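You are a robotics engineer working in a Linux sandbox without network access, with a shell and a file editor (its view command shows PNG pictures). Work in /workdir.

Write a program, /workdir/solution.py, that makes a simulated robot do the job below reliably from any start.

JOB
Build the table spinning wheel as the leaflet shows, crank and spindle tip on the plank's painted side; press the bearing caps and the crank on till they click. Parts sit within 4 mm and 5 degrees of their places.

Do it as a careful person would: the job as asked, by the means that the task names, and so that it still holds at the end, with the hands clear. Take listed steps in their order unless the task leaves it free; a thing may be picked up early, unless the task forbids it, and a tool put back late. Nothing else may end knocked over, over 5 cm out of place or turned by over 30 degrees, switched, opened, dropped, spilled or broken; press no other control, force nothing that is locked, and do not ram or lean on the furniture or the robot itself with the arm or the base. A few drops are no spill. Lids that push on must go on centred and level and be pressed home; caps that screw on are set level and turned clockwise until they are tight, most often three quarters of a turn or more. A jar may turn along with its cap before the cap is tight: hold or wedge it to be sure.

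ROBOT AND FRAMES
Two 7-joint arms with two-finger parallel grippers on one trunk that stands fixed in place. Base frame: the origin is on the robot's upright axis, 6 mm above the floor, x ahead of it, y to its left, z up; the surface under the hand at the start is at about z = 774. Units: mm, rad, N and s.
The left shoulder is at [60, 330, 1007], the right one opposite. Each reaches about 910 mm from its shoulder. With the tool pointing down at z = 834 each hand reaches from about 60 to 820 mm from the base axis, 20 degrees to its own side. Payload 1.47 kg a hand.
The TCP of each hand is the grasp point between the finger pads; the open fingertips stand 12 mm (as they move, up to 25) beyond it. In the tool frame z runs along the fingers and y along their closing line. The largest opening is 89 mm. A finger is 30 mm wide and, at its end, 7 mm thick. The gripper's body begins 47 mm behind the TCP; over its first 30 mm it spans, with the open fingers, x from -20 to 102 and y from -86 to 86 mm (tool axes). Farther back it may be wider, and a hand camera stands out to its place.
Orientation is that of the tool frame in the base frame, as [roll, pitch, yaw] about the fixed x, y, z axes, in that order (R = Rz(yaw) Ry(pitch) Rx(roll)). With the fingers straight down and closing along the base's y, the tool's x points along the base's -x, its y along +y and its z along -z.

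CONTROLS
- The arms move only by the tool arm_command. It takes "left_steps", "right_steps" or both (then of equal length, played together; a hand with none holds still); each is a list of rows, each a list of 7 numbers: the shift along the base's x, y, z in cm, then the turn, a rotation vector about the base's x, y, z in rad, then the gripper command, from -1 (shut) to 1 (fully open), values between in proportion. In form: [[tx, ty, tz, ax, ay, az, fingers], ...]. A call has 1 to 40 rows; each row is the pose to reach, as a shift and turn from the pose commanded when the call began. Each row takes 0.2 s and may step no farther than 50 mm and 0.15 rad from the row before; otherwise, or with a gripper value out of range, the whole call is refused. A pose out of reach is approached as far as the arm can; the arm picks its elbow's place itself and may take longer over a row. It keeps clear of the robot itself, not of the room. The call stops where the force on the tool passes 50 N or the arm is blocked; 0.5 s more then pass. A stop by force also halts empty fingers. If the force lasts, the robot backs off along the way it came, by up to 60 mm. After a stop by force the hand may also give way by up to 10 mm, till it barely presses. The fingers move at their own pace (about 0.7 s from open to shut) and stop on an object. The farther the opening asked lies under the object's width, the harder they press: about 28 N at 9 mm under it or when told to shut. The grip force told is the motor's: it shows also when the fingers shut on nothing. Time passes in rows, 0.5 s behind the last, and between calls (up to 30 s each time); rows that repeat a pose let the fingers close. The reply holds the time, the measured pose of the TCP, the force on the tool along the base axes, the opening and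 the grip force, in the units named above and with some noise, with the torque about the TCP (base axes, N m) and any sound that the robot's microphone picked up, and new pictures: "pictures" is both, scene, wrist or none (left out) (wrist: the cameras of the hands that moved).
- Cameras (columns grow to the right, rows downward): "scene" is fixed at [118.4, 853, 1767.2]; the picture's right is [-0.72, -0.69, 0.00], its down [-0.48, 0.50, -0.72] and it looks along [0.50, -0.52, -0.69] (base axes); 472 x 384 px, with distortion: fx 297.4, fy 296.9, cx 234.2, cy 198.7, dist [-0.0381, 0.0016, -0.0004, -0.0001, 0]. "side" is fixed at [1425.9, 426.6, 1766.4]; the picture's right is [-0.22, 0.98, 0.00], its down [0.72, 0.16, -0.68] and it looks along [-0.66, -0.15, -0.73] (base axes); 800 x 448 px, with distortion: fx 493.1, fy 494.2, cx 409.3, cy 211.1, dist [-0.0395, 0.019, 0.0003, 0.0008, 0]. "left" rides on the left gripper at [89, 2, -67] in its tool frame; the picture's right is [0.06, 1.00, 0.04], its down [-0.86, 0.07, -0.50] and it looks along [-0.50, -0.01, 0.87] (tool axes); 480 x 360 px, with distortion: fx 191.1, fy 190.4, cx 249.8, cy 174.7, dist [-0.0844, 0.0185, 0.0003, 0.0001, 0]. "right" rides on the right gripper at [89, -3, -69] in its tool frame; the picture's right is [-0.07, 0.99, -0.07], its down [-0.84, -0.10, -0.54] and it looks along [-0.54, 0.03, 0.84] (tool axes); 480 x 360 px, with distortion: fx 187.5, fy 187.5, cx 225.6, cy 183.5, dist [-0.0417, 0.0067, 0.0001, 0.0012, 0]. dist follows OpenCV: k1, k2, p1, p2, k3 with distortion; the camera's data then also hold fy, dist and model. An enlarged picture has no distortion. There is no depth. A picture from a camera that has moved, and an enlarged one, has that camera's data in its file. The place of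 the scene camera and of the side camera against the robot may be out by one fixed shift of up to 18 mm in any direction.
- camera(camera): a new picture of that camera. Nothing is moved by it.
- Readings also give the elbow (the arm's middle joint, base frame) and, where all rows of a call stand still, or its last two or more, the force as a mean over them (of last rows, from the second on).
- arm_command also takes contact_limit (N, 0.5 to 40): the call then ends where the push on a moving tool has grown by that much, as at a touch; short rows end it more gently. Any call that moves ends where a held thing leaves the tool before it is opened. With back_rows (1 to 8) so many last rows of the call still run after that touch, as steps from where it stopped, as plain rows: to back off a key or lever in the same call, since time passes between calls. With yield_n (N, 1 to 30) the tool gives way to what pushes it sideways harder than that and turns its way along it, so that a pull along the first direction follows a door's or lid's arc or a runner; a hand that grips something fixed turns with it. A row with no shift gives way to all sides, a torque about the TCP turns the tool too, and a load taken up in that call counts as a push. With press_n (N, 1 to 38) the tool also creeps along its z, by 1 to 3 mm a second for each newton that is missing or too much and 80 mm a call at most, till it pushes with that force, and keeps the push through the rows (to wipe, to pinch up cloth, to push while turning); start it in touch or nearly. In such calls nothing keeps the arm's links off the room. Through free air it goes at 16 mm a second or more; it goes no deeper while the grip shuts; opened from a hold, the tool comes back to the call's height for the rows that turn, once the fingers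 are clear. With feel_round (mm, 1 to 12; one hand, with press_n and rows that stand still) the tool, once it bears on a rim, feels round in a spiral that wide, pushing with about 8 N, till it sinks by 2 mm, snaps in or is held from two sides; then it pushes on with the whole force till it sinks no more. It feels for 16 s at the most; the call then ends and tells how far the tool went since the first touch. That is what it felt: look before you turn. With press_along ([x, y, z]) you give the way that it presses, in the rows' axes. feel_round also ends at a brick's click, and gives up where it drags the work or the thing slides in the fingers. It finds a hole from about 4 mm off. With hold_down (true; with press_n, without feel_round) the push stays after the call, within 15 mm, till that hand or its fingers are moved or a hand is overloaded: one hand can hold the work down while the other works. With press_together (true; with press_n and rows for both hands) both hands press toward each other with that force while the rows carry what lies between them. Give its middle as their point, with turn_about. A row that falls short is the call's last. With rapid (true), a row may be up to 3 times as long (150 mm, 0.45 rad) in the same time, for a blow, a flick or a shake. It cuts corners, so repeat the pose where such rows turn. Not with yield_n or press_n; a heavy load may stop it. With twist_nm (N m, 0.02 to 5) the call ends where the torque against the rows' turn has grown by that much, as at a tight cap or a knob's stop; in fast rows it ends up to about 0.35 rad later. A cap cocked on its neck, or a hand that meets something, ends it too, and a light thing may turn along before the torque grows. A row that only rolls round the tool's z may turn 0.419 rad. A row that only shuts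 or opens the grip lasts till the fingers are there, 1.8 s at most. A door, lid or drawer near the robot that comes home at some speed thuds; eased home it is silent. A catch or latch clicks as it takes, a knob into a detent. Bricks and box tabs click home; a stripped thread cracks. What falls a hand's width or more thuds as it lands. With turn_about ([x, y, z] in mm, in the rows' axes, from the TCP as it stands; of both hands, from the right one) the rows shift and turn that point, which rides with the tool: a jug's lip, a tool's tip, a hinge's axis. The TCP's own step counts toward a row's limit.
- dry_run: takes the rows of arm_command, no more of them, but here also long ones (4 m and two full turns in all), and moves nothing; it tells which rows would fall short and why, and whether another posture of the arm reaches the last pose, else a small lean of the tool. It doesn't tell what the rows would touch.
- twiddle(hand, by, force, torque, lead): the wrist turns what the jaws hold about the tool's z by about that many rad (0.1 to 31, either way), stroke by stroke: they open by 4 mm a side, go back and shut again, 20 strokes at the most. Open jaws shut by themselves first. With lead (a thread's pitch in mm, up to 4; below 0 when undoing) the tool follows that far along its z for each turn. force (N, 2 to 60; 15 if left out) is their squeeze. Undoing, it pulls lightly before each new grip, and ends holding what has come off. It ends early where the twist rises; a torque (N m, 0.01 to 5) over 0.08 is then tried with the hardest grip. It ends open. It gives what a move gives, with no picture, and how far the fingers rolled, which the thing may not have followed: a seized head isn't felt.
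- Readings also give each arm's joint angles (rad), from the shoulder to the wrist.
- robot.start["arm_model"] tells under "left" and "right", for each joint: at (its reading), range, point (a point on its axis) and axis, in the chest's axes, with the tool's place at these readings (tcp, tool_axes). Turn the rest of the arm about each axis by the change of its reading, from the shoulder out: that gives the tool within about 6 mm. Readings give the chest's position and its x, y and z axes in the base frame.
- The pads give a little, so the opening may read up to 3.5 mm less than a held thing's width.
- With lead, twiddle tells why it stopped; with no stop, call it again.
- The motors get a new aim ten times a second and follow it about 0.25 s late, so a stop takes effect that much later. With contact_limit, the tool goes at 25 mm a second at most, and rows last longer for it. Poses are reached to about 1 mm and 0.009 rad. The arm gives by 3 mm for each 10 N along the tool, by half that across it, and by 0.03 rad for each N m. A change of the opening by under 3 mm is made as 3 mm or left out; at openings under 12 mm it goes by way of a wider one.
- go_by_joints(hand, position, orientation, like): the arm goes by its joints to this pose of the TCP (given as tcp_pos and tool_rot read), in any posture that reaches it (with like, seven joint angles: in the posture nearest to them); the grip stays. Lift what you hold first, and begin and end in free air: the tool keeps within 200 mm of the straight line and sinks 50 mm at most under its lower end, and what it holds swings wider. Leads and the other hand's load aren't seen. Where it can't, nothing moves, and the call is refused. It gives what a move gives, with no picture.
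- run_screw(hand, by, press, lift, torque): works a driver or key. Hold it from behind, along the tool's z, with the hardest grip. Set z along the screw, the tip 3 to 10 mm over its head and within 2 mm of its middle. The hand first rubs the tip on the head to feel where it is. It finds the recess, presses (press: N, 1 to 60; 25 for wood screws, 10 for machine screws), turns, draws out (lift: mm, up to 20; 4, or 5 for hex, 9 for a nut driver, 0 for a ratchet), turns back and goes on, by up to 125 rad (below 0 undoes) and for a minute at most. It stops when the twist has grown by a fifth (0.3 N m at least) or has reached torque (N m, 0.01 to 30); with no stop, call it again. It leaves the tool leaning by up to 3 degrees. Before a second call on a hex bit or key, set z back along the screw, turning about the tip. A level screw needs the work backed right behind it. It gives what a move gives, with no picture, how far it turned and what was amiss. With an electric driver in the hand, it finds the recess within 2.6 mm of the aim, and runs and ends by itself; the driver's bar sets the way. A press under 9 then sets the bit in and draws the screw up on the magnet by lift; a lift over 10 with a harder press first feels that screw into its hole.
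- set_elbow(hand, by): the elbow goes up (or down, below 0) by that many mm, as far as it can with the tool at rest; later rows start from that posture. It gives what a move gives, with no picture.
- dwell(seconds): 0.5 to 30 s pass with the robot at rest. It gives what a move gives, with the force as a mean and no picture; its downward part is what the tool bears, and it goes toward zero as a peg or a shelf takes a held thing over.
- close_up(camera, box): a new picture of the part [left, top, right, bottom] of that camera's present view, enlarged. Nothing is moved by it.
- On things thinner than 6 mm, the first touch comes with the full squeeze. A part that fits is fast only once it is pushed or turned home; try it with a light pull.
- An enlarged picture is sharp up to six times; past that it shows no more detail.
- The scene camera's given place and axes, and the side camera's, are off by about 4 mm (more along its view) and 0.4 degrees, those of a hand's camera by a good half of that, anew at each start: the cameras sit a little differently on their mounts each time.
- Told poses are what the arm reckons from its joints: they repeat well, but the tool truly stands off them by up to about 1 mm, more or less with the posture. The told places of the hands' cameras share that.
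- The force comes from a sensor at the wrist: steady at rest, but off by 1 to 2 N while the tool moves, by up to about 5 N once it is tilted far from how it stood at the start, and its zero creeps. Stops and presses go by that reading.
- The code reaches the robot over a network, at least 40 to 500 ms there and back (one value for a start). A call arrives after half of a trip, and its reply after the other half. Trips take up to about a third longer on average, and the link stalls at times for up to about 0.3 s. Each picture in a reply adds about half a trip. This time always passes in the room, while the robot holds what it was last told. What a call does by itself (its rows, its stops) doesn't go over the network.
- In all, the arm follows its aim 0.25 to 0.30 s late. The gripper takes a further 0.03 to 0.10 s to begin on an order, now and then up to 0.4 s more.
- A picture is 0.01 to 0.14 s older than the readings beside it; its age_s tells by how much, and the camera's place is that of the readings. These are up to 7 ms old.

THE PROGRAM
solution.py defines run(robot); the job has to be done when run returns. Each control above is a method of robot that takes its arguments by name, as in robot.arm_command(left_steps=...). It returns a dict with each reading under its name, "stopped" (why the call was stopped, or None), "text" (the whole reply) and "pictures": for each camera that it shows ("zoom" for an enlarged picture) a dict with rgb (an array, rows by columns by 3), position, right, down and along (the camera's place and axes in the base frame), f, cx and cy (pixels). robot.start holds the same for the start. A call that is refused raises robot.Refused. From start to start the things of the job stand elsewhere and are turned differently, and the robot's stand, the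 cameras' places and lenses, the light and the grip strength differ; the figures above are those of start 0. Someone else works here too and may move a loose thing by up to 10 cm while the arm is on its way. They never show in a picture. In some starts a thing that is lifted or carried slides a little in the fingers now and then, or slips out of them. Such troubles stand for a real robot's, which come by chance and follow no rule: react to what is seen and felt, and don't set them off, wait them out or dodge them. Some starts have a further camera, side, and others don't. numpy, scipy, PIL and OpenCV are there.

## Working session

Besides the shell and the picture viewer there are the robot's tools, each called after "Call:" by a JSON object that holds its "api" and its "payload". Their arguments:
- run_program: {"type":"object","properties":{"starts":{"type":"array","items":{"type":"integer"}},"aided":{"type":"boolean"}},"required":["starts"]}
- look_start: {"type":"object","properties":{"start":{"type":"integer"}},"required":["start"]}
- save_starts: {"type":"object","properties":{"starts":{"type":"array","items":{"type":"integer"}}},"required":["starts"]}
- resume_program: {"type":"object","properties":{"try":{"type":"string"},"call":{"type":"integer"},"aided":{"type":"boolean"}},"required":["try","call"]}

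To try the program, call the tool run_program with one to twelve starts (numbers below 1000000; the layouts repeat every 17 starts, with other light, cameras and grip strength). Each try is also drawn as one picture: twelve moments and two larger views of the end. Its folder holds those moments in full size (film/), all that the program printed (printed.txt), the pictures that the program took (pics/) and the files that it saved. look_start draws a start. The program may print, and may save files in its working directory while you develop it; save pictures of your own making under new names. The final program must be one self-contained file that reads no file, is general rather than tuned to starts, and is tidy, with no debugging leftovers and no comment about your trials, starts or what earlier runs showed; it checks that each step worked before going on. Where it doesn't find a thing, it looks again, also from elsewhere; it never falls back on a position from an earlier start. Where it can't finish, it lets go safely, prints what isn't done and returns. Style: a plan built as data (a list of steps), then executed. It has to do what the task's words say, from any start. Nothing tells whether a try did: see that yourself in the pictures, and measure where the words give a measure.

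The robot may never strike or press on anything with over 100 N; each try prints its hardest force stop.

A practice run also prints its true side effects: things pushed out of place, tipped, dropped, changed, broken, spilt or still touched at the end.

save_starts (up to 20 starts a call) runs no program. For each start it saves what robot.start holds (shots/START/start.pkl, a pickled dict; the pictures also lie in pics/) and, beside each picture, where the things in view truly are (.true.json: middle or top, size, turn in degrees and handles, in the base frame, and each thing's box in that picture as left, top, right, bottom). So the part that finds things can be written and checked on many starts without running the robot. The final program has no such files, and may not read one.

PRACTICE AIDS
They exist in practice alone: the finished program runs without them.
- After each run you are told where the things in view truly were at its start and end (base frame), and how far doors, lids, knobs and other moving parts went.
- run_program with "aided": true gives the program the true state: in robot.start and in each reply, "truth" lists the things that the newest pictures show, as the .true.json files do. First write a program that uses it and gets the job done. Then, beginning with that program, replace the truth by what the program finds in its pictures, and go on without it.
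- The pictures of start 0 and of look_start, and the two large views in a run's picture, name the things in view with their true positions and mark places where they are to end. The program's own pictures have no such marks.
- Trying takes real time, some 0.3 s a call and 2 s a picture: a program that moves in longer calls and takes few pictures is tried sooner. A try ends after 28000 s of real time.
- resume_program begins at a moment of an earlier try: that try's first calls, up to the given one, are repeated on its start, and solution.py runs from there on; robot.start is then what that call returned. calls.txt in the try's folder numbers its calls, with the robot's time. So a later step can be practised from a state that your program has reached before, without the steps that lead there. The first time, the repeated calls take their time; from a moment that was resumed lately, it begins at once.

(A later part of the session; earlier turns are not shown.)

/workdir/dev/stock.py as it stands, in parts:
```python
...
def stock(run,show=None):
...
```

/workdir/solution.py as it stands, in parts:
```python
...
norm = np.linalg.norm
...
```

```bash
cd /workdir && cat src/m_*.py
```

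```text
# ---------------------------------------------------------------------------- building

STEPS = {step.name: step for step in PLAN}
TRIES = 24
TOLERANCE, TILT_TOLERANCE = 4.0, np.radians(5)
SOCKET_REACH = 12  # a foot that is sunk this near to a socket stands in it
TRUE, MENDABLE = 0.75, 2.5  # between these shares of the tolerance a fitted part is set right where it is
CLICK_SHARE = 0.2  # of its depth a part may stand out till it is pressed home


class Builder(Handler):
    """Carries out the steps of the plan."""

    def __init__(self, robot):
        super().__init__(robot)
        self.fitted, self.clicked, self.leaning = {}, set(), set()
        self.tries, self.straightened = Counter(), Counter()
        self.placer, self.plank_drawn = None, False

    def drawn_place(self, step):
        return self.bench.plank.pose @ scaled(step.seat, self.bench.scale)

    def footed_place(self, step, part):
        """The part's place as drawn, reckoned from the feet that it stands on, since these cover the sockets."""
        drawn = self.drawn_place(step)
        if not step.on:
            shift = (part.pose - drawn)[:3, 3] * [1, 1, 0]
            return shifted(drawn, shift * (norm(shift) < SOCKET_REACH))
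        shifts = [(self.footed_place(STEPS[name], self.fitted[name]) - self.drawn_place(STEPS[name]))[:3, 3]
                  for name in step.on if name in self.fitted]
        return shifted(drawn, np.mean(shifts or [0 * Z], axis=0))

    def place(self, step):
        """Where the step's part belongs, going by how the parts that bear it really stand."""
        drawn = self.drawn_place(step)
        bearers = [(self.fitted[name], self.drawn_place(STEPS[name])) for name in step.on if name in self.fitted]
        if len(bearers) == len(step.on) == 1:
            return bearers[0][0].pose @ inv(bearers[0][1]) @ drawn
        tops = [apply(part.pose - frame, Z * part.shape.corners[:, 2].max()) for part, frame in bearers]
        return shifted(drawn, np.mean(tops, axis=0) * [1, 1, 0]) if tops else drawn

    def way(self, step):
        return self.place(step)[:3, :3] @ step.seat[:3, :3].T @ step.way

    def entry(self, step):
        return -self.way(step) * (step.depth * self.bench.scale + HOVER)

    def loose(self, kind):
        return [part for part in self.bench.parts if part.kind is kind and part not in self.fitted.values()]

    def stand_off(self, step):
        return CLICK_SHARE * step.depth if step.press_at and step.name not in self.clicked else 0

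    def is_at(self, step, part, place, share):
        """Whether the part is within that share of the tolerance of the place; it cannot truly sit too deep."""
        frame = part.kind.alike(part.pose, place)
        off = apply(frame - place, part.shape.middle) @ self.bench.plank.pose[:3, :3]
        off -= np.clip(off @ step.way, -self.stand_off(step), DEPTH_NOISE * abs(step.way[2])) * np.array(step.way)
        return norm(off) < share * TOLERANCE and norm(rotvec(frame @ inv(place))) < share * TILT_TOLERANCE

    def sits_right(self, step, part, share=1.0):
        return self.is_at(step, part, self.place(step) if step.on else self.footed_place(step, part), share)

    def stands_true(self, step):
        part = self.fitted[step.name]
        return self.is_at(step, part, self.footed_place(step, part), TRUE)

    def note_fitted(self, step, part):
        part.pose = part.kind.alike(part.pose, self.drawn_place(step))
        self.fitted[step.name] = part

    def plan(self, step):
        """A loose part for the step, how to carry it, and whether that ends at its place."""
        if not self.loose(step.kind):
            raise Trouble(f"no {step.kind.name} was found")
        target, way, troubles = self.place(step), self.way(step), []
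        parts = sorted(self.loose(step.kind), key=lambda part: norm(part.middle - target[:3, 3]))
        arms = sorted(self.arms, key=lambda arm: arm.shoulder @ way)
        for part, placers in itertools.product(parts, [arms[:1], arms[1:]] if step.back_at else [arms]):
            try:
                carry, arrives = plan_carry(Obstacles(self.bench, part), self.arms, part, target, self.entry(step), placers)
                last = carry.legs[-1]
                if arrives and step.back_at:
                    self.plan_backing(step, last.arm, last.end @ last.hold)
                return part, carry, arrives
            except Trouble as trouble:
                troubles.append(trouble)
        raise troubles[0]

    def plan_press(self, step, arms, obstacles):
        """The arm and the pose of its tool for pressing the step's part home."""
        spot = apply(self.fitted[step.name].pose, Z * step.press_at * self.bench.scale)
        for choice in plan_pushes(obstacles, arms, spot, self.way(step)).choices():
            return choice
        raise Trouble(f"no hand can press on the {step.name}")

    def plan_backing(self, step, arm, tool):
        """The pose in which the other hand backs the step's bearer and leaves room for the arm at that pose."""
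        backer, way, bearer = self.other(arm), self.way(step), STEPS[step.on[0]]
        spot, drawn = (apply(frame, Z * step.back_at * self.bench.scale)
                       for frame in (self.fitted[bearer.name].pose, self.drawn_place(bearer)))
        station = plan_pushes(Obstacles(self.bench), [backer], spot + way * (way @ (drawn - spot)), -way)
        apart = cKDTree(arm.spine(tool)).query(backer.spine(station.tools()))[0].min(-1)
        station.costs += np.where(apart > 125, np.maximum(190 - apart, 0) / 40, np.inf)
        hand = gripper_points(60)
        for _, backing in station.choices():
            obstacles = Obstacles(self.bench, further=backer.cloud(backing, gripper_points(0)))
            above = obstacles.lifted(arm, tool, 16, hand)
            if (not obstacles.rise(arm.links(tool), LINK_RADIUS) and np.isfinite(arm.strain(above, 1))
                    and passing_gap([tool, above], 60, backer.cloud(backing, gripper_points(0))) > 12):
                return backing
        raise Trouble(f"the {backer.name} hand cannot back the {bearer.name}")

    def make_room(self, step, arm, tool):
        """Takes the other hand out of the way, or behind the part that the arm will push on."""
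        if step.back_at:
            backing = self.plan_backing(step, arm, tool)
            self.park_both()
            self.reach_for(self.other(arm), backing, -self.way(step))
        else:
            self.park(self.other(arm))

    def draw_plank_nearer(self):
        arm, tool, shift = plan_drag(Obstacles(self.bench), self.arms)
        arm.asked_opening, self.plank_drawn = PEG_OPENING, True
        self.travel(arm, tool)
        arm.grip(0)
        arm.nudge(shift, pace=3)
        arm.grip(PEG_OPENING)
        self.bench.slide(self.bench.plank, shifted(self.bench.plank.pose, shift))
        self.review()

    def fetch(self, step):
        """Gets a part for the step into a grip that can put it in, or to a spot from where that can be done."""
        for part in self.loose(step.kind):
            if self.sits_right(step, part):
                return self.note_fitted(step, part)
        if step.press_at:
            self.look_closely(self.fitted[step.on[0]])
        try:
            part, (_, legs), arrives = self.plan(step)
        except Trouble as trouble:
            if isinstance(trouble, OutOfReach) and not self.plank_drawn:
                return self.draw_plank_nearer()
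            self.tries[step] += 3
            if isinstance(trouble, Hemmed) and step.kind in self.last_seen:
                self.shove(self.loose(step.kind)[0])
            for part in self.loose(step.kind):
                self.lose(part)
            raise
        half_in = norm((part.pose - self.place(step))[:3, 3]) < 15
        self.pick(part, legs[0], -self.way(step) if half_in else Z)
        if len(legs) == 2:
            self.hand_over(*legs)
        last = legs[-1]
        if arrives:
            last.arm.load.aim = last.end @ last.hold
        else:
            self.set_down(last.arm, last.end)

    def aim(self, step, arm):
        """The turn about its own z with which the load can be put in as it is held, or None."""
        load, place = arm.load, self.place(step)
        frames = spun(place, step.kind.turns)
        if load.aim is not None:
            off = norm(carried(frames @ inv(load.offset) - load.aim, np.eye(3) * -30), axis=-1).max(-1)
            if off.min() < 6:
                return inv(place) @ frames[off.argmin()]
        for _, load.aim in held_station(Obstacles(self.bench), arm, frames, self.entry(step)).choices():
            return inv(place) @ load.aim @ load.offset
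        return None

    def insert(self, step, arm):
        """Puts the load in its place, or sets it aside if its grip does not serve."""
        load = arm.load
        load.tries += 1
        if load.part.kind is not step.kind or load.tries > 3 or self.aim(step, arm) is None:
            self.put_away(arm)
            raise Trouble(f"the {load.part.kind.name} has to be taken anew")
        aim = load.aim
        self.make_room(step, arm, aim)
        self.offer(arm, shifted(aim, self.entry(step)))
        if not step.on:
            self.update_plank(arm, self.place(step)[:3, 3])
        seen = [self.update(arm, self.fitted[name], STANDING) for name in step.on]
        if seen and not any(seen) and load.tries == 1:
            raise Trouble(f"the {step.on[0]} is not seen in its place")
        turn = self.aim(step, arm)
        if turn is None or norm(motion(aim, load.aim)[3:]) > 0.25:
            raise Trouble(f"the {step.name} has slid in the fingers")
        target, way = self.place(step) @ turn, self.way(step)
        arm.way_back = [shifted(target, self.entry(step)) @ inv(load.offset)]
        enough = HOME + self.stand_off(step)
        shortfall = self.lower(arm, target, way, step.depth * self.bench.scale, enough)
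        if not -HOME < shortfall < enough and self.update_load(arm):
            shortfall = (target - arm.pose @ load.offset)[:3, 3] @ way
        if not -HOME - 1 < shortfall < enough + 1:
            raise Trouble(f"the {step.name} does not go in")
        self.release(arm)
        part, self.placer = load.part, arm
        part.pose = shifted(part.pose, way * shortfall)
        if not (self.update(arm, part, SEATED) and self.sits_right(step, part)):
            self.check(step, part)
        self.note_fitted(step, part)

    def check(self, step, part):
        """Makes sure by a close look that the part sits in the step's place."""
        if not self.look_closely(part):
            self.lose(part)
            raise Trouble(f"the {step.name} is gone from its place")
        if not self.sits_right(step, part, share=MENDABLE if self.done(step) else 1):
            raise Trouble(f"the {step.name} sits askew")

    def press_home(self, step):
        way, backer = self.way(step), self.other(self.placer) if step.back_at else None
        if backer and not backer.parked:
            arm, tool = self.plan_press(step, [self.placer], self.obstacles(self.placer))
        else:
            arm, tool = self.plan_press(step, [self.placer] if backer else self.arms, Obstacles(self.bench))
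            self.make_room(step, arm, tool)
        self.reach_for(arm, shifted(tool, -way * 3), way)
        self.press(arm, way, backer)
        self.withdraw(arm)
        arm.grip(FULL_OPENING)
        if backer:
            self.park_both()
        if not arm.heard_click:
            raise Trouble(f"the {step.name} did not click")

    def straighten(self, step):
        """Takes hold of a fitted part that leans or has shifted, and sets it right."""
        self.leaning.remove(step.name)
        self.straightened[step.name] += 1
        part = self.fitted[step.name]
        for name in set(step.on) & set(self.fitted):
            self.look_closely(self.fitted[name])
        if not self.look_closely(part) or self.stands_true(step):
            return
        place = part.kind.alike(self.footed_place(step, part), part.pose)
        leg = plan_hold(Obstacles(self.bench, part), self.arms, part)
        self.take_hold(part, leg)
        by = motion(leg.arm.pose, shifted(place, Z * (part.pose - place)[2, 3]) @ inv(leg.arm.load.offset))
        leg.arm.nudge(by[:3], by[3:], pace=1, contact_limit=TOUCH)
        leg.arm.nudge(Z * min((place - part.pose)[2, 3], -0.5), pace=1.5, contact_limit=TOUCH)
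        self.release(leg.arm)

    def advance(self, step):
        """Brings the step one move nearer to being done."""
        holders = [arm for arm in self.arms if arm.load]
        for arm in self.arms:
            arm.heard_click = False
        try:
            if holders:
                self.insert(step, holders[0])
            elif step.name in self.leaning:
                self.straighten(step)
            elif step.name in self.fitted:
                self.press_home(step)
            else:
                self.fetch(step)
        finally:
            if any(arm.heard_click for arm in self.arms):
                self.clicked.add(step.name)

    def free_hands(self):
        """Takes note of what has been dropped, and takes the hands out from among the things."""
        for arm in (self.latest, self.other(self.latest)):
            if arm.dropped:
                arm.load.part.pose = arm.pose @ arm.load.offset
                self.lose(arm.load.part)
                arm.load = None
        if not any(arm.parked for arm in self.arms):
            self.park_both()
        for arm in self.arms:
            self.withdraw(arm)
            arm.grip(0 if arm.load else FULL_OPENING)

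    def review(self):
        """Looks over the bench, unless a load blocks the view; a step whose part has left its place counts as open."""
        self.free_hands()
        loads = [arm.load for arm in self.arms if arm.load]
        if loads:
            return self.relocate(self.bench.plank) if loads[0].tries == 2 else None
        for support in self.bench.supports:
            self.relocate(support)
        for end in (-1, 1):
            group = {step: self.fitted[step.name] for step in PLAN if step.name in self.fitted and step.seat[0, 3] * end > 0}
            if not group:
                continue
            sights = self.two_sights(np.vstack([part.corners for part in group.values()]), 320)
            for step, part in group.items():
                fine = self.match_seated(part, sights) and self.sits_right(step, part)
                if not (fine or step.name in self.clicked or self.attempt(self.check, step, part)):
                    del self.fitted[step.name]
        self.leaning = {step.name for step in PLAN
                        if self.done(step) and self.straightened[step.name] < 2 and not self.stands_true(step)}
        for step in PLAN:
            if step.name not in self.fitted and set(step.on) <= set(self.fitted) and step.on and self.missing()[step.kind]:
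                part = Thing(step.kind.shape(self.bench.scale), self.place(step), step.kind)
                if self.match(part, self.close_sights(part), LYING):
                    self.bench.add(part)
        self.find_missing()

    def let_go(self):
        self.free_hands()
        for arm in self.arms:
            if arm.load:
                self.put_away(arm)
        self.park_both()

    def attempt(self, action, *arguments, times=1):
        """Whether the action went through without trouble, in so many tries."""
        for _ in range(times):
            try:
                action(*arguments)
                return True
            except (Trouble, self.robot.Refused, ValueError, LookupError) as trouble:
                print(f"Trouble: {trouble}")
        return False

    def done(self, step):
        return step.name in self.fitted and (not step.press_at or step.name in self.clicked)

    def open_steps(self):
        return [step for step in PLAN if step.name in self.leaning or not self.done(step)]

    def build(self):
        """Works on the first open step; after a trouble and at the end it looks over everything."""
        while self.open_steps():
            step = self.open_steps()[0]
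            self.tries[step] += 1
            if self.tries[step] > TRIES:
                return
            if not (self.attempt(self.advance, step) and self.open_steps()):
                self.attempt(self.review, times=3)


def run(robot):
    builder = Builder(robot)
    if builder.attempt(builder.survey, times=3):
        builder.build()
    builder.attempt(builder.let_go, times=3)
    left = [step.name for step in builder.open_steps()]
    print(f"Not done: {', '.join(left)}" if left else "The spinning wheel is built.")
```

```bash
cd /workdir && cat dev/build.sh dev/resume.py dev/chaos.py dev/stock.py; cat dev/t.sh dev/r.sh dev/final.sh
```

```text
#!/bin/sh
cd /workdir; cat src/*.py "$@" dev/rec.py > solution.py; python3 -m py_compile solution.py
# resume.py run call -> tmp/resume.py (replaces survey by the recorded state)
import pickle,sys,base64
D=pickle.load(open(f'/workdir/runs/{sys.argv[1]}/log.pkl','rb'));N=[x for x in D['note'] if x['n']==int(sys.argv[2])][-1]
open('/workdir/tmp/resume.py','w').write('''
def _restore(w):
    import pickle,base64
    N=pickle.loads(base64.b64decode(%r));b=w.bench;s=b.scale=N['s'];b.table=N['table'];b.plank=Thing(plank_shape(s),N['P']);b.surveyed=True
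    K={x.kind.name:x.kind for x in PLAN};b.boards=[Thing(slab_shape(s,*BOARD_SIZE),p) for p in N['boards']];b.parts=[Thing(K[n].shape(s),p,K[n]) for n,p in N['parts']]
    b.holes=N['holes'];b.cradles=[Thing(cradle_shape(s,*(WHEEL if big else SPINDLE).cradle),p) for big,p in N['cradles']]
    for a in w.arms: a.correction=N['fix'][a.name];a.balance=N['bal'][a.name]
    w.placer=w.arms[N.get('placer') or 0];w.latest=max(w.arms,key=lambda a:(not a.parked,a is w.placer))
    w.clicked=N.get('clicked',set());w.fitted={k:b.parts[i] for k,i in N['fitted'].items()}
Scout.survey=_restore
'''%base64.b64encode(pickle.dumps(N)))
# ---- dev: drop parts on purpose in aided runs
DROPS=set();_rng=[None];_follow=Arm.follow
def _chaos(s,path,*a,**k):
    if s.load and TAG[0] in DROPS and len(path)>8:
        DROPS.remove(TAG[0]);_follow(s,path[:int(_rng[0].integers(2,len(path)))],*a,**k)
        print('  #%d CHAOS drop'%len(LOG),TAG[0],s.pose[:3,3]);s.grip(s.opening+30);s.grip(0)
    return _follow(s,path,*a,**k)
Arm.follow=_chaos
_build=Builder.build
def _chaos_build(s):
    if 'truth' not in s.robot.start: return _build(s)
    _rng[0]=np.random.default_rng(int(abs(s.arms[0].mount.sum())*1e5))
    DROPS.update(_rng[0].choice([x.name for x in PLAN],5,replace=False,p=np.array([1,1,.5,2,2,3,2,2,3,2,3,3])/24.5))
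    while True:
        _build(s)
        if not s.open_steps(): return
        bad=s.open_steps()[0];print('CHAOS gave up',bad.name);gone={bad.name}
        if PLAN.index(bad)<3 or any(a.load for a in s.arms): return
        for x in list(PLAN):
            if x.name in gone or gone&set(x.on): gone.add(x.name);PLAN.remove(x)
Builder.build=_chaos_build
exec(open('dev/lib.py').read())
def stock(run,show=None):
    D=loadrun('runs/'+run);N=D['note'][0];w=builderof(N);b=w.bench;known=b.parts;b.parts=[];b.cradles=[];b.holes=[]
    txt=open('runs/'+run+'/printed.txt').read();ns=[int(x) for x in re.findall(r'#(\d+) slab \[',txt)[:2]];looks=[]
    for n,board in zip(ns,b.boards):
        L=[l for l in D['log'][n:] if 'file' in l][:2]
        S=[(viewof(l,N['fix'],N['bal'][l['cam']]),grippers(l)+[(t.shape,t.pose) for t in b.supports]) for l in L]
        looks.append((apply(board.pose, grid(*[np.arange(-half, half, 2.5) for half in board.shape.corners.max(0)[:2]], [0])),S))
    out=[];old=w.best_match
    def bm(kind,*a,**k):
        r=old(kind,*a,**k);out.append((kind,r));return r
    w.best_match=bm;w.take_stock(looks)
    print(run,' '.join('%s %.2f/%.2f'%(a[0].name.split()[0][:5],max(a[1][1],c[1][1]),min(a[1][1],c[1][1])) for a,c in zip(out[::2],out[1::2])),flush=True)
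    return w,looks
if __name__=='__main__':
    for r in sys.argv[1:]: stock(r)
#!/bin/sh
# troubles only, repeats folded
for d in "$@"; do echo "--- $d"; python3 - $d <<'P'
import sys,re
n='';out=[];seen={}
for l in open(f'/workdir/runs/{sys.argv[1]}/printed.txt'):
    m=re.search(r'#(\d+)',l)
    if m: n=m[1]
    if re.search(r'Trouble|Not done|built|FIND|SLIDE|STRAIGHTEN|CHAOS|refused|heard: [^st]|handover|Error|blocked|passed|WRONG|LEANS|leant|unwind',l):
        t=' '.join(re.sub(r'#\d+','',l).split()).replace('Trouble: ','T:')[:110];k=re.sub(r'\[.*','',t)
        seen[k]=seen.get(k,0)+1
        if seen[k]<=2: out.append(n+' '+t)
print(' | '.join(out),{k:v for k,v in seen.items() if v>2} or '')
P
done
#!/bin/sh
# r.sh run from to : printed lines between two call numbers
awk -v a=$2 -v b=$3 '{if(match($0,/#[0-9]+/))n=substr($0,RSTART+1,RLENGTH-1)+0; if(n>=a&&n<=b&&$0!~/^ *$/)print}' /workdir/runs/$1/printed.txt | sed 's/stopped in row/row/; s/ hand): F changed by as much as was asked/) touch/; s/  */ /g' | grep -vE "^ off .*[0-9]{3}\\.[0-9].*\\] \\[" | cut -c1-200
#!/bin/sh
# offsets seen in the last review (only those over 2 mm or 2.5 deg)
for d in "$@"; do python3 - $d <<'P'
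import sys,re,numpy as np
t=open(f'/workdir/runs/{sys.argv[1]}/printed.txt').read();o=[]
for m in re.finditer(r'off ([a-z ]+) \[(.*?)\] \[(.*?)\]',t[t.rfind('review'):]):
    d,r=(np.array(m[k].split(),float) for k in(2,3));r[abs(r)>8]=0
    if np.linalg.norm(d)>2 or np.linalg.norm(r)>2.5: o.append('%s %s %s'%(m[1],' '.join(m[2].split()),'r '+' '.join(m[3].split()) if np.linalg.norm(r)>2.5 else ''))
print(sys.argv[1],t.strip().split('\n')[-1][:40],'|',' | '.join(o))
P
done
```

```bash
cd /workdir && cat dev/rec.py; cat dev/lib.py | head -150
```

```text
# ---- dev recorder
import pickle as _pk, traceback as _tb
LOG=[]; TAG=['']; NOTE=[]; W=[]; FITS=[]
np.set_printoptions(precision=1,suppress=True,linewidth=200)
class Rec:
    def __init__(s,r): s._r=r; s.start=r.start; s.Refused=r.Refused; s.last=dict(r.start)
    def __getattr__(s,n):
        def f(**k):
            try: r=getattr(s._r,n)(**k)
            except s.Refused as e:
                print('   ##refused',n,e); raise
            s.last.update(r); L=s.last
            LOG.append(dict(n=len(LOG)+1,call=n,args=k,tag=TAG[0],cam=k.get('camera'),text=r['text'],truth=r.get('truth') if r.get('pictures') else None,
                tcp={h:pose(Rotation.from_euler('xyz',L[h+'_tool_rot']).as_matrix(),L[h+'_tcp_pos']) for h in('left','right')},w={h:L[h+'_gripper_width'] for h in('left','right')},q={h:L[h+'_joint angles'] for h in('left','right')}))
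            if n not in('close_up','camera'):
                x=[l for l in r['text'].split('\n') if not re.match(r'(left_|right_|chest|clock|(left|right) joints allow|stops so far|hardest press)',l)]
                h='left' if 'left_steps' in k else 'right'
                if x: print('   #%d'%len(LOG),re.sub(r'[;.] the commanded pose[^|]*','',' | '.join(x))[:300].replace('the force on the tool','F'),L[h+'_ft_force'])
            return r
        return f
def _truth(thing):
    T=[l for l in LOG if l['call']=='close_up'][-1]['truth'] or []
    c=apply(thing.pose,thing.shape.middle);nm=thing.kind.name.split()[-1] if thing.kind else 'plank'
    T=[t for t in T if t['name'].split()[-1]==nm]
    return 'err %s'%min((c-t['centre'] for t in T),key=norm) if T else ''
def _wrap(cls,name,after=None,before=None):
    old=getattr(cls,name)
    def new(s,*a,**k):
        b=before(s,*a,**k) if before else None
        r=old(s,*a,**k)
        if after: after(s,r,b,*a,**k)
        return r
    setattr(cls,name,new)
_refit=refit
def refit(shape,frame,sights,slack,**k):
    r=_refit(shape,frame,sights,slack,**k);FITS.append(dict(n=len(LOG),start=frame,end=r[0],score=r[1],slack=slack,k=k));return r
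def _upd(s,r,b,thing,sights,slack,*a,**k):
    F=FITS[-1];p=k.get('pivot',thing.shape.middle);A=k['axes'][:,[1,2,0]] if slack is HELD else np.eye(3);F['name']=thing.kind.name if thing.kind else 'plank';F['state']=_state(s);F['views']=len(sights)
    print('  #%d see %s%s %.2f d%s r%s %s'%(len(LOG),'HELD ' if slack is HELD else '',F['name'],F['score'],apply(F['end']-F['start'],p)@A,np.degrees(rotvec(F['end']@inv(F['start'])))@A,_truth(thing)))
def _state(w):
    b=w.bench
    return dict(n=len(LOG),s=b.scale,table=b.table,P=b.plank.pose,boards=[x.pose for x in b.boards],parts=[(p.kind.name,p.pose) for p in b.parts],fix={a.name:a.correction for a in w.arms},
        bal={a.name:a.balance for a in w.arms},holes=b.holes,cradles=[(c.shape.radius>40,c.pose) for c in b.cradles],clicked=set(w.clicked),placer=w.placer and w.arms.index(w.placer),fitted={k:b.parts.index(p) for k,p in w.fitted.items() if p in b.parts})
def _step(s,step):
    TAG[0]=step.name
    if not any(a.load for a in s.arms): NOTE.append(_state(s));print('== #%d t=%.0f %s'%(len(LOG),s.arms[0].readings['clock'],step.name))
def _done(s,r,b,step,p,d,share):
    if share==TRUE and r and TAG[0]!='bobbin' or share!=TRUE and r and step.name in s.fitted: return
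    D=inv(s.bench.plank.pose);P=p.kind.alike(p.pose,d)
    if norm(apply(P-d,p.shape.middle))<20: print('  off',step.name,(apply(P-d,p.shape.middle))@D[:3,:3].T,np.degrees(rotvec(P@inv(d)))@D[:3,:3].T,'' if r else 'LEANS' if share==TRUE else 'WRONG')
_att=Builder.attempt
def _attempt(s,action,*a,**k):
    def act(*a):
        try: action(*a)
        except (Trouble,s.robot.Refused): raise
        except Exception: print(_tb.format_exc()[-700:]);raise
    return _att(s,act,*a,**k)
Builder.attempt=_attempt
_wrap(Scout,'match',_upd);_wrap(Builder,'advance',None,_step);_wrap(Builder,'is_at',_done)
_wrap(Builder,'review',None,lambda s:print('== #%d review'%len(LOG)))
_wrap(Bench,'slide',None,lambda s,t,f:print('  SLIDE',motion(t.pose,f)*[1,1,1,57,57,57]))
_wrap(Scout,'find',None,lambda s,k:print('  #%d FIND'%len(LOG),k.name,s.last_seen.get(k)))
_wrap(Scout,'find_slab',lambda s,r,b,arm,size,c:print('  #%d slab'%len(LOG),None if r is None else r[:3,3]-c))
_wrap(Scout,'best_match',lambda s,r,b,kind,rests,*a:len(rests)>1 and r[0] and print('  #%d best'%len(LOG),r[0].middle,r[0].pose[2,:3],'%.2f'%r[1],_truth(r[0])))
_wrap(Scout,'feel_plank',lambda s,r,b,arm,P:print('felt %.1f seen %.1f'%(r,P[2,3])))
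_wrap(Handler,'pick',None,lambda s,part,leg,w:print('  pick',leg.arm.name,'lean',[round(np.degrees(angle((f@leg.hold)[:3,2],-Z))) for f in(leg.start,leg.end)],'open',leg.opening))
_wrap(Handler,'hand_over',None,lambda s,g,t:print('  handover lean',[round(np.degrees(angle((f@t.hold)[:3,2],-Z))) for f in(t.start,t.end)],'open',t.opening))
_wrap(Handler,'press',lambda s,r,b,*a:print('  #%d-%d pressed'%(b,len(LOG))),lambda *a:len(LOG))
_wrap(Handler,'pull_out',lambda s,r,b,*a:len(LOG)-b>6 and print('  #%d-%d rocked'%(b,len(LOG))),lambda *a:len(LOG))
_wrap(Handler,'lower',lambda s,r,b,arm,*a:print('  #%d short %.1f w %.1f'%(len(LOG),r,arm.opening)))
_wrap(Builder,'straighten',None,lambda s,st:print('  STRAIGHTEN',st.name))
_wrap(Arm,'unwind',None,lambda s:print('  unwind',s.name,s.reading('joint angles')))
_run=run
def run(robot):
    try: _run(Rec(robot))
    except Exception: print(_tb.format_exc()[-1000:])
    finally:
        _pk.dump(dict(start={k:v for k,v in robot.start.items()},log=LOG,note=NOTE,fits=FITS),open('log.pkl','wb'))
        print(' '*3000)
import glob,pickle,sys,time
sys.path.insert(0,'/workdir/dev')
exec(compile(''.join(open(f).read() for f in sorted(glob.glob('/workdir/src/*.py'))),'/workdir/tmp/all.py','exec'))
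open('/workdir/tmp/all.py','w').write(''.join(open(f).read() for f in sorted(glob.glob('/workdir/src/*.py'))))
from rect import hcat,vcat,save,rect
np.set_printoptions(precision=2,suppress=True,linewidth=200)
def draw(view,items,blockers=(),k=1.0):
    im=cv2.resize((view.rgb*255).astype('u1'),None,fx=k,fy=k,interpolation=cv2.INTER_CUBIC if k>=1 else cv2.INTER_AREA)
    for sh,T in items:
        for u in (view.project(view.edges(sh,T,blockers)[0])+.5)*k-.5:
            cv2.circle(im,tuple(int(round(x*16)) for x in u),10,(0,255,255),-1,cv2.LINE_AA,4)
    return im
def yawof(T): return np.degrees(np.arctan2(T[1,0],T[0,0]))
def truepose(t,s):
    n=t['name'];R=rot(Z*np.radians(t['yaw']));c=np.array(t['centre']);f=t['foot_top_z'][0]
    if 'plank' in n: return pose(R,[c[0],c[1],f+26*s])
    if 'board' in n: return pose(R,[c[0],c[1],f+22*s])
    if n=='spoked wheel': return pose(R@rot(X*PI/2),c+R@Y*8.5*s)
    if n=='green spindle': return pose(R@rot(X*PI/2),c+R@Y*23*s)
    if 'crank' in n: return pose(R@rot(-Z*PI/2),np.array([c[0],c[1],f])+R@Y*19*s)
    return pose(R,[c[0],c[1],f])
import json,os
def loadrun(d):
    D=pickle.load(open(d+'/log.pkl','rb'));D['dir']=d
    F=sorted(glob.glob(d+'/pics/*_zoom.png'),key=lambda f:int(os.path.basename(f).split('_')[0]))
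    for l,f in zip([l for l in D['log'] if l['call']=='close_up'],F): l['file']=f
    return D
def loadpic(f):
    p={k:np.array(v) for k,v in json.load(open(f[:-4]+'.json')).items()};p['rgb']=cv2.imread(f)[...,::-1].copy();return p
def grippers(l): return [(gripper_shape(l['w'][k]),l['tcp'][k]) for k in l['w']]
KINDS={'tall post':TALL_POST,'short post':SHORT_POST,'spoked wheel':WHEEL,'bearing cap':CAP,'red crank':CRANK,'green spindle':SPINDLE,'distaff':DISTAFF,'dressed wool cone':CONE,'blue yarn bobbin':BOBBIN}
def truebench(T):
    T=[t for t in T if 'foot_top_z' in t];P=[t for t in T if 'plank' in t['name']][0];s=(P['size'][0]+P['size'][1])/536
    b=Bench();b.scale=s;b.table=P['foot_top_z'][0];b.plank=Thing(plank_shape(s),truepose(P,s));b.surveyed=True
    for t in T:
        if t['name'] in KINDS:
            k=KINDS[t['name']];p=Thing(k.shape(s),truepose(t,s),k);b.parts.append(p)
            base=pose(rot(Z*np.radians(t['yaw'])),[*p.pose[:2,3],b.table+22*s])
            if k.cradle: b.cradles.append(Thing(cradle_shape(s,*k.cradle),base))
            if k is SPINDLE: b.boards.append(Thing(slab_shape(s,*BOARD_SIZE),base@pose(np.eye(3),[-75*s,-72*s,0])))
            if k is WHEEL: b.boards.append(Thing(slab_shape(s,*BOARD_SIZE),base@pose(np.eye(3),[0,-68*s,0])))
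            if k.stored[2,3]<0: b.holes.append(base[:3,3])
    return b
BYNAME={k.name:k for k in KINDS.values()}
def viewof(l,fix,bal=np.ones(3)): return View(loadpic(l['file']),fix[l['cam']],bal)
def benchof(N):
    b=Bench();s=b.scale=N['s'];b.table=N['table'];b.plank=Thing(plank_shape(s),N['P']);b.surveyed=True
    b.boards=[Thing(slab_shape(s,*BOARD_SIZE),p) for p in N['boards']];b.parts=[Thing(BYNAME[n].shape(s),p,BYNAME[n]) for n,p in N['parts']]
    b.holes=N['holes'];b.cradles=[Thing(cradle_shape(s,*(WHEEL if big else SPINDLE).cradle),p) for big,p in N['cradles']]
    return b
def builderof(N):
    r=type('F',(),{})();r.start=pickle.load(open('/workdir/shots/0/start.pkl','rb'));w=Builder(r);w.bench=benchof(N);w.fitted={k:w.bench.parts[i] for k,i in N['fitted'].items()};w.clicked=N['clicked'];return w
def stateat(D,n): return max([x for x in D['note']+[f['state'] for f in D['fits'] if 'state' in f] if x['n']<=n],key=lambda x:x['n'])
def lean(T): return round(np.degrees(angle(T[:3,2],-Z)))
def builderat(D,n):
    """the builder as it was after call n (without load)"""
    N=stateat(D,n);r=type('F',(),{})();r.start=D['start'];w=Builder(r);w.bench=benchof(N);w.fitted={k:w.bench.parts[i] for k,i in N['fitted'].items()};w.clicked=N['clicked'];l=D['log'][n-1]
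    for a in w.arms:
        T=l['tcp'][a.name];a.readings.update({a.name+'_tcp_pos':T[:3,3],a.name+'_tool_rot':Rotation.from_matrix(T[:3,:3]).as_euler('xyz'),a.name+'_gripper_width':l['w'][a.name],a.name+'_joint angles':l['q'][a.name]});a.asked_opening=a.opening;a.correction=N['fix'][a.name];a.balance=N['bal'][a.name]
    return w
```

```bash
cd /workdir && export OMP_NUM_THREADS=1 OPENBLAS_NUM_THREADS=1 && python3 - <<'E'
s=open('dev/stock.py').read()
s=s.replace("""' '.join('%s %.2f/%.2f'%(a[0].name.split()[0][:5],max(a[1][1],c[1][1]),min(a[1][1],c[1][1])) for a,c in zip(out[::2],out[1::2]))""","""' '.join('%s %.2f%s'%(a[0].name.split()[0][:2],a[1][1],'' if i<2 or a[1][0] is None or min(norm(a[1][0].middle-p.middle) for p in known if p.kind is a[0])<3 else '!!') for i,a in enumerate(out))""")
open('dev/stock.py','w').write(s)
E
(python3 dev/stock.py 023_start34 023_start35 023_start36 023_start37 023_start39 023_start41 022_start25 022_start27 022_start28 022_start30 022_start33 022_start40 022_start43 022_start46 > tmp/stock.txt 2>&1 &) ; python3 dev/resume.py 023_start34 459 && sh dev/build.sh tmp/resume.py && echo ok
```

```text
ok
```

Call:
{"api": "resume_program", "payload": {"try": "023_start34", "call": 459, "aided": true}}

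```text
start 34: the program ran to its end; ended at 1808 s after 348 calls; force stops 0; side effects: none; picture: runs/024_start34/film.png
truly, at the start (base frame, mm): spinning wheel plank middle [512.0, -12.0, 806.0], turned 30.0 degrees; tall post middle [586.0, -332.0, 847.0], turned 76.0 degrees; short post middle [640.0, 379.0, 818.0], turned 64.0 degrees; tall post middle [560.0, -427.0, 847.0], turned 75.0 degrees; short post middle [609.0, 317.0, 818.0], turned -26.0 degrees; spoked wheel middle [667.0, -406.0, 887.0], turned -105.0 degrees; green spindle middle [706.0, 182.0, 818.0], turned -116.0 degrees; distaff middle [814.0, 288.0, 860.0], turned 155.0 degrees; dressed wool cone middle [727.0, 229.0, 824.0], turned -91.0 degrees; blue yarn bobbin middle [727.0, 328.0, 818.0], turned 99.0 degrees; bearing cap middle [514.0, -300.0, 808.0], turned -10.0 degrees; bearing cap middle [483.0, -408.0, 808.0], turned -59.0 degrees; red crank middle [576.0, 254.0, 815.0], turned -49.0 degrees; wheel parts board middle [611.0, -390.0, 833.0], turned -105.0 degrees; spindle parts board middle [695.0, 269.0, 799.0], turned -116.0 degrees
truly, at the end (base frame, mm): spinning wheel plank middle [512.0, -12.0, 806.0], turned 30.0 degrees; tall post middle [422.0, -24.0, 851.0], turned -150.0 degrees; short post middle [653.0, 39.0, 822.0], turned -150.0 degrees; tall post middle [458.0, -85.0, 851.0], turned 30.0 degrees; short post middle [627.0, 84.0, 822.0], turned -150.0 degrees; spoked wheel middle [444.0, -60.0, 908.0], turned 30.0 degrees; green spindle middle [652.0, 43.0, 852.0], turned 30.0 degrees; distaff middle [539.0, 60.0, 864.0], turned -153.0 degrees; dressed wool cone middle [539.0, 60.0, 927.0], turned -165.0 degrees; blue yarn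 bobbin middle [588.0, -25.0, 822.0], turned 54.0 degrees; bearing cap middle [422.0, -24.0, 923.0], turned 30.0 degrees; bearing cap middle [458.0, -85.0, 923.0], turned -149.0 degrees; red crank middle [491.0, -107.0, 899.0], turned 30.0 degrees; small green t-shirt middle [465.0, 748.0, 809.0], its own corners (two of the hem, then the upper outer ends) [[441.0, 702.0, 781.0], [452.0, 767.0, 781.0], [453.0, 835.0, 781.0], [497.0, 679.0, 781.0]], the middle of its top edge [485.0, 801.0, 802.0], 20% lying open; small wicker basket middle [460.0, 747.0, 811.0], turned -95.0 degrees; saffron mortar middle [676.0, 646.0, 808.0], turned -95.0 degrees
truly, parts that move: pepper mill crank turns from 0 (shut) to 360 (open) degrees: 0 at the start, 0 to 0 on the way, 0 at the end
```

```bash
cd /workdir && sh dev/t.sh 024_start34; sh dev/r.sh 024_start34 0 110 | head -60; cat tmp/stock.txt
```

```text
--- 024_start34
2 T:no hand can take the short post | 22 FIND short post [690.1 120.2 780.8] | 36 T:no hand can take the short post | 59 FIND short post [746.8 63.5 780.8] | 76 handover lean [60, 15] open 32 | 86 unwind left [-1.5 0.3 1.1 1.4 -0.2 1.6 0.1] | 152 T:the distaff does not go in | 167 T:the distaff does not go in | 196 T:the distaff has to be taken anew | 223 T:the distaff is not where it was | 243 FIND distaff [578.9 7.8 873.3] | 260 handover lean [55, 15] open 20 | 345 The spinning wheel is built. {'T:the distaff does not go in': 3}
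== #2 t=1000 front short post
Trouble: no hand can take the short post
== #2 review
 #7 slab [-0.2 -1.3 -0. ]
 #9 slab [-0.8 0.7 -0. ]
 #12 slab [-0.2 -0.6 -0. ]
 #17 see tall post 0.54 d[ 0.3 -0.1 -0.2] r[-0. 0.1 0. ] err [ 1.9 -0.9 -0.4]
 #17 see tall post 0.42 d[ 0.5 -0.6 -0. ] r[-0.6 -0.3 -0.2] err [0.7 0.1 0.1]
 #17 see wheel 0.64 d[ 0.2 -0. 0.1] r[0. 0. 0.1] err [ 0.8 -0.6 -0.3]
 #17 see bearing cap 0.68 d[ 0.4 -0.2 -0.2] r[0.1 0.1 0.1] err [ 1.2 -0.8 0.4]
 #17 see bearing cap 0.74 d[0.2 0.1 0. ] r[-0.2 0.3 0.4] err [ 0.8 -0.6 1.5]
 #17 see crank 0.51 d[0.1 0.1 0.2] r[ 0.1 -0.2 -0.1] err [ 0.5 -0. 0.7]
 #22 see short post 0.67 d[-0. -0.2 0. ] r[ 0.2 -0.3 0.2] err [1.1 0.2 0.3]
 #22 FIND short post [690.1 120.2 780.8]
 #26 best [690.4 121. 779.3] [-0. -1. 0.] 0.54 err [ 1.4 1. -0.7]
 #30 best [690.2 120.1 780.4] [ 0. -1. -0.] 0.64 err [1.2 0.1 0.4]
== #30 t=1081 front short post
 #36 row 4 (left) touch [0.4, 0.7, 0.3]
Trouble: no hand can take the short post
== #37 review
 #44 slab [ 0.3 -0.7 -0. ]
 #46 slab [-1.5 0.4 -0. ]
 #49 slab [-0.1 -0.4 -0. ]
 #54 see tall post 0.52 d[-0.4 0.4 0. ] r[ 0. -0.1 -0.1] err [ 1.5 -0.5 -0.3]
 #54 see tall post 0.40 d[-0.3 0. 0. ] r[-0.1 0. 0.5] err [0.3 0.2 0.1]
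 #54 see wheel 0.62 d[-0.2 0.2 -0.2] r[-0. -0. -0.] err [ 0.5 -0.4 -0.5]
 #54 see bearing cap 0.62 d[-0.1 0.2 0. ] r[ 0.1 0. -1.1] err [ 1.1 -0.6 0.5]
 #54 see bearing cap 0.69 d[-0.3 -0.2 0. ] r[-0.1 0.2 -0.1] err [ 0.5 -0.7 1.5]
 #54 see crank 0.53 d[-0.2 0.1 -0. ] r[-0.6 0.1 -0.6] err [0.3 0.1 0.7]
 #59 see short post 0.67 d[0. 0.2 0.3] r[-0.3 0. -0.2] err [1.1 0.4 0.7]
 #59 FIND short post [746.8 63.5 780.8]
 #63 best [742. 70.1 779.1] [ 0. -1. 0.] 0.56 err [ 2. 0.1 -0.9]
 #67 best [741.4 69.4 780.2] [ 0. -1. -0.] 0.66 err [ 1.4 -0.6 0.2]
== #67 t=1182 front short post
 pick left lean [14, 60] open 32
 #69 see short post 0.71 d[ 0.4 -0.3 -0. ] r[ 0. -0. 0.1] err [ 1.8 -0.9 0.9]
 #76 see HELD short post 0.75 d[-2.1 -0.3 1.4] r[ 0.4 2.3 -0.3] err [ 0.6 0.2 -0.7]
 handover lean [60, 15] open 32
 #79 see HELD short post 0.82 d[-1.3 -0. -0. ] r[ 0.1 -0.1 0.2] err [ 0.9 -1.5 -1.4]
 #82 see short post 0.83 d[ 0.2 0. -1.1] r[ 2.6 -0.1 0.2] err [0.2 0.1 0.9]
 #86 see HELD short post 0.81 d[-0.3 -0.5 0.4] r[ 0. -0.4 0. ] err [0.7 0.7 1.2]
 unwind left [-1.5 0.3 1.1 1.4 -0.2 1.6 0.1]
 #92 see HELD short post 0.81 d[0.3 0.5 0.2] r[-0.2 0.4 -0.1] err [ 0.1 0.6 -0.2]
 #93 see plank 0.96 d[-0.3 -0.3 -0. ] r[-0. -0. -0.] err [ 0.4 -0.2 0.9]
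 #97 row 6 (right) touch [-1.0, 1.2, -0.7]
 #98 short -1.6 w 21.6
 #102 see short post 0.79 d[ 0.6 -0.1 -0.5] r[ 0.7 0.4 -0. ] err [0.5 0.5 0.6]
 off front short post [-0. -0.8 -0.5] [ 1.3 -0. 0.3] 
== #102 t=1250 spindle
 pick left lean [30, 0] open 36
 #106 see spindle 0.67 d[-0.8 1.3 -0. ] r[-0. -0. 0.2] err [-0.7 1.3 0.4]
023_start34 wh 0.57 wh 0.25 wh 0.57 di 0.59 ta 0.61 ta 0.60 sp 0.67 sh 0.42 sh 0.31!! cr 0.48 wo 0.49 bo 0.45 be 0.58 be 0.56
023_start35 wh 0.14 wh 0.58 wh 0.58 di 0.57 ta 0.52 ta 0.45 sp 0.63 sh 0.46 sh 0.40 cr 0.55 wo 0.45 bo 0.44 be 0.51 be 0.51
023_start36 wh 0.60 wh 0.14 wh 0.60 di 0.59 ta 0.48 ta 0.46 sp 0.61 sh 0.53!! sh 0.52 cr 0.51 wo 0.50 bo 0.50 be 0.58 be 0.51
023_start37 wh 0.13 wh 0.61 wh 0.61 di 0.58 ta 0.57 ta 0.56 sp 0.65 sh 0.48 sh 0.45 cr 0.62 wo 0.54 bo 0.49 be 0.58 be 0.56
023_start39 wh 0.10 wh 0.61 wh 0.61 di 0.61 ta 0.56 ta 0.54 sp 0.66 sh 0.56 sh 0.47 cr 0.49 wo 0.51 bo 0.47 be 0.55 be 0.54
023_start41 wh 0.14 wh 0.67 wh 0.67 di 0.54 ta 0.54 ta 0.53 sp 0.64 sh 0.44 sh 0.47 cr 0.45 wo 0.57 bo 0.49 be 0.65 be 0.43
022_start25 wh 0.48 wh 0.14 wh 0.48 di 0.52 ta 0.50 ta 0.50 sp 0.55 sh 0.46 sh 0.44 cr 0.31!! wo 0.54 bo 0.49 be 0.58 be 0.53
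022_start27 wh 0.11 wh 0.57 wh 0.57 di 0.53 ta 0.52 ta 0.51 sp 0.57 sh 0.40 sh 0.33 cr 0.53 wo 0.40 bo 0.34 be 0.52 be 0.49
022_start28 wh 0.49 wh 0.18 wh 0.49 di 0.55 ta 0.60 ta 0.57 sp 0.52 sh 0.45 sh 0.41 cr 0.58 wo 0.49 bo 0.40 be 0.57 be 0.57
022_start30 wh 0.13 wh 0.47 wh 0.47 di 0.60 ta 0.55 ta 0.49 sp 0.63 sh 0.54 sh 0.48 cr 0.62 wo 0.63 bo 0.49 be 0.46 be 0.41!!
022_start33 wh 0.10 wh 0.60 wh 0.60 di 0.53 ta 0.57 ta 0.54 sp 0.60 sh 0.45 sh 0.44 cr 0.43 wo 0.50 bo 0.40 be 0.64 be 0.62
022_start40 wh 0.46 wh 0.13 wh 0.46!! di 0.66 ta 0.59 ta 0.57 sp 0.62 sh 0.58 sh 0.57 cr 0.68 wo 0.68 bo 0.51 be 0.68 be 0.60
022_start43 wh 0.60 wh 0.14 wh 0.60 di 0.62 ta 0.62 ta 0.56 sp 0.70 sh 0.53 sh 0.46 cr 0.53 wo 0.65 bo 0.58 be 0.68 be 0.67
022_start46 wh 0.66 wh 0.27 wh 0.66 di 0.64 ta 0.59 ta 0.57 sp 0.65 sh 0.53 sh 0.52 cr 0.62 wo 0.56 bo 0.49 be 0.66 be 0.61
```

```bash
cd /workdir && sh dev/r.sh 024_start34 125 290 | grep -v 'see \(tall\|wheel\|bearing\|crank\|short\|spindle\)\|slab' | head -90
```

```text
 off spindle [ 0.6 -0.2 -0.5] [ 0.6 -0. -0.1] 
== #128 t=1298 distaff
 pick left lean [30, 30] open 20
 #131 see distaff 0.65 d[-0.6 0.5 -0. ] r[ 0. -0. 0.7] err [0.4 0.5 0.3]
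 #136 see HELD distaff 0.64 d[ 0.8 0.1 -0.1] r[-0. -0.7 -0. ] err [ 0.4 0.7 -0. ]
 #144 see HELD distaff 0.68 d[ 0.6 0. -0.2] r[ 0.1 -0.1 -0. ] err [ 0.1 0.7 -1. ]
 #145 see plank 0.92 d[ 0.4 0.1 -0. ] r[ 0. -0. 0.] err [ 0.8 -0.1 0.9]
 #149 row 5 (left) touch [0.2, -0.3, 0.9]
 #151 the left tool went since the first touch: [0.9, 2.5, -0.8] [-0.4, -1.5, 9.2]
 #151 short 13.9 w 9.7
 #152 see HELD distaff 0.66 d[ 0.4 -0.2 -0.6] r[-0.1 -0.5 0.1] err [ 0.4 -0. -1.2]
Trouble: the distaff does not go in
== #152 review
 #159 see HELD distaff 0.68 d[ 0.3 -0.2 -0.7] r[ 0.1 -0.2 -0. ] err [-0.4 0.3 -0.4]
 #160 see plank 0.85 d[-0.1 0.1 -0. ] r[ 0. -0. 0.] err [0.7 0. 0.9]
 #164 row 5 (left) touch [-0.2, -0.2, 0.4]
 #166 the left tool went since the first touch: [0.6, 3.1, -0.6] [-0.3, -1.9, 9.2]
 #166 short 13.8 w 9.7
 #167 see HELD distaff 0.67 d[ 0.4 0. -0.9] r[-0.3 -0.9 0.1] err [-0.4 0. -1.1]
Trouble: the distaff does not go in
== #167 review
 #176 see HELD distaff 0.68 d[ 0.4 0.3 -1. ] r[ 0.2 -0. -0.1] err [ 0.1 0.1 -0.8]
 #177 see plank 0.93 d[ 0.1 -0.3 -0. ] r[ 0. -0. 0.] err [ 0.7 -0.2 0.9]
 #181 row 5 (left) touch [0.2, -0.3, 0.6]
 #183 the left tool went since the first touch: [-2.0, 0.7, -0.7] [0.6, -0.6, 7.6]
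 #183 short 13.6 w 9.7
 #184 see HELD distaff 0.67 d[ 0.4 -0.2 -0.8] r[0. 0.2 0. ] err [-0.4 -0.5 -1.3]
Trouble: the distaff does not go in
== #184 review
 #189 see HELD distaff 0.68 d[ 0.6 -0.2 -0.5] r[ 0.1 0.1 -0. ] err [-0.2 -0.4 -1.1]
 #192 see HELD distaff 0.71 d[ 0.7 -0.1 -0.8] r[ 0. -0.1 0. ] err [ 0.6 0.2 -1.1]
 #196 short -2.8 w 9.7
Trouble: the distaff has to be taken anew
== #199 review
== #220 t=1509 distaff
 pick right lean [2, 30] open 20
 #223 see distaff 0.19 d[-0.9 -2.1 0. ] r[ 0. -0. 0.5] err [38.9 22.8 62.3]
Trouble: the distaff is not where it was
== #223 review
 #243 FIND distaff [578.9 7.8 873.3]
 #247 best [541.5 -14.5 809.4] [ 0. -1. 0.] 0.69 err [ 1.5 0.5 -1.6]
 #252 best [539.8 -15.3 811. ] [-0. -1. 0.] 0.64 err [-0.2 -0.3 0. ]
== #252 t=1602 distaff
 pick right lean [1, 55] open 27
 #254 see distaff 0.68 d[ 0.6 0.4 -0. ] r[ 0. -0. 0.1] err [0.5 0. 0.5]
 #260 see HELD distaff 0.67 d[-0.5 -1.3 0.4] r[1. 0.3 0.4] err [ 0.1 0.4 -0.1]
 handover lean [55, 15] open 20
 #263 see HELD distaff 0.69 d[-0.6 -0.1 -0.7] r[ 0.1 0.1 -0.4] err [-0.1 -0.9 0.5]
 #266 see distaff 0.76 d[-0.2 0.2 -0.4] r[-0.1 -0.3 0.2] err [ 0.8 -1.4 -0. ]
 #270 see HELD distaff 0.63 d[-0.2 -0.4 -0.2] r[-0.1 0. 0.1] err [ 0.3 -1.4 0.1]
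 #275 see HELD distaff 0.64 d[ 0.3 -0.1 -0.7] r[-0.1 0.1 0. ] err [ 0.3 0.4 -0.7]
 #276 see plank 0.84 d[-0. 0.1 -0. ] r[0. 0. 0.] err [ 0.8 -0.2 0.9]
 #280 row 6 (left) touch [0.3, -0.5, 0.1]
 #281 short -2.5 w 9.7
 #285 see distaff 0.71 d[ 0.3 0.7 -0.3] r[-0.4 0.8 0. ] err [0.9 0.9 1.1]
 off distaff [ 1. -0.2 -0.3] [0.1 0.7 0. ] 
== #285 t=1672 wool cone
 pick left lean [15, 15] open 55
 #288 see wool cone 0.55 d[-1. 1.8 0. ] r[ 0. -0. 0.] err [0.6 1.2 0.7]
```

```bash
cd /workdir && cat dev/truth.py; cat dev/see.py; cat dev/calls.py
```

```text
import json,pickle,glob
def things(s):
    T={}
    for f in glob.glob(f'/workdir/shots/{s}/pics/000_*.true.json'):
        for t in json.load(open(f))['things']: T[(t['name'],tuple(t['centre']))]=t
    return list(T.values())
# see.py run n n run n ... : picture(s) of the fit ending at call n with its outline ('n-' = plain single picture)
exec(open('dev/lib.py').read())
ims=[];K=float(os.environ.get('K',.75))
for a in sys.argv[1:]:
    if '_' in a: D=loadrun('runs/'+a);continue
    n=int(a.rstrip('-'));F=[f for f in D['fits'] if f['n']==n and 'state' in f and a[-1]!='-'];N=F[0]['state'] if F else [x for x in D['note'] if x['n']<=n or x is D['note'][0]][-1]
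    for l in [l for l in D['log'][:n] if 'file' in l][-max([f['views'] for f in F]+[1]):]:
        v=viewof(l,N['fix']);items=[((BYNAME[f['name']].shape if f['name'] in BYNAME else plank_shape)(N['s']),f['end']) for f in F]
        im=draw(v,items,grippers(l),K);cv2.putText(im,str(l['n']),(4,16),0,.6,(255,255,0),2);ims.append(im)
w=round(3/K);save(vcat([hcat(ims[i:i+w]) for i in range(0,len(ims),w)]))
import pickle,sys,re
D=pickle.load(open(f'/workdir/runs/{sys.argv[1]}/log.pkl','rb'))
for a in sys.argv[2:]:
  i,j=map(int,(a+'-'+a).split('-')[:2])
  for l in D['log'][i-1:j]:
    if l['call']=='close_up': continue
    for h in('left','right'):
      if h+'_steps' in l['args'] or l['args'].get('hand')==h or l['call']=='dwell':
        g=lambda k:re.search(k+r': (.*)',l['text']).group(1).replace(', ',' ')
        print(l['n'],h[0],g('clock'),g(h+'_tcp_pos'),'F',g(h+'_ft_force'),'M',g(h+'_moment'),'w',g(h+'_gripper_width'),g(h+'_finger_force'),len(l['args'].get(h+'_steps',[])),{k:v for k,v in l['args'].items() if 'steps' not in k} or '')
```

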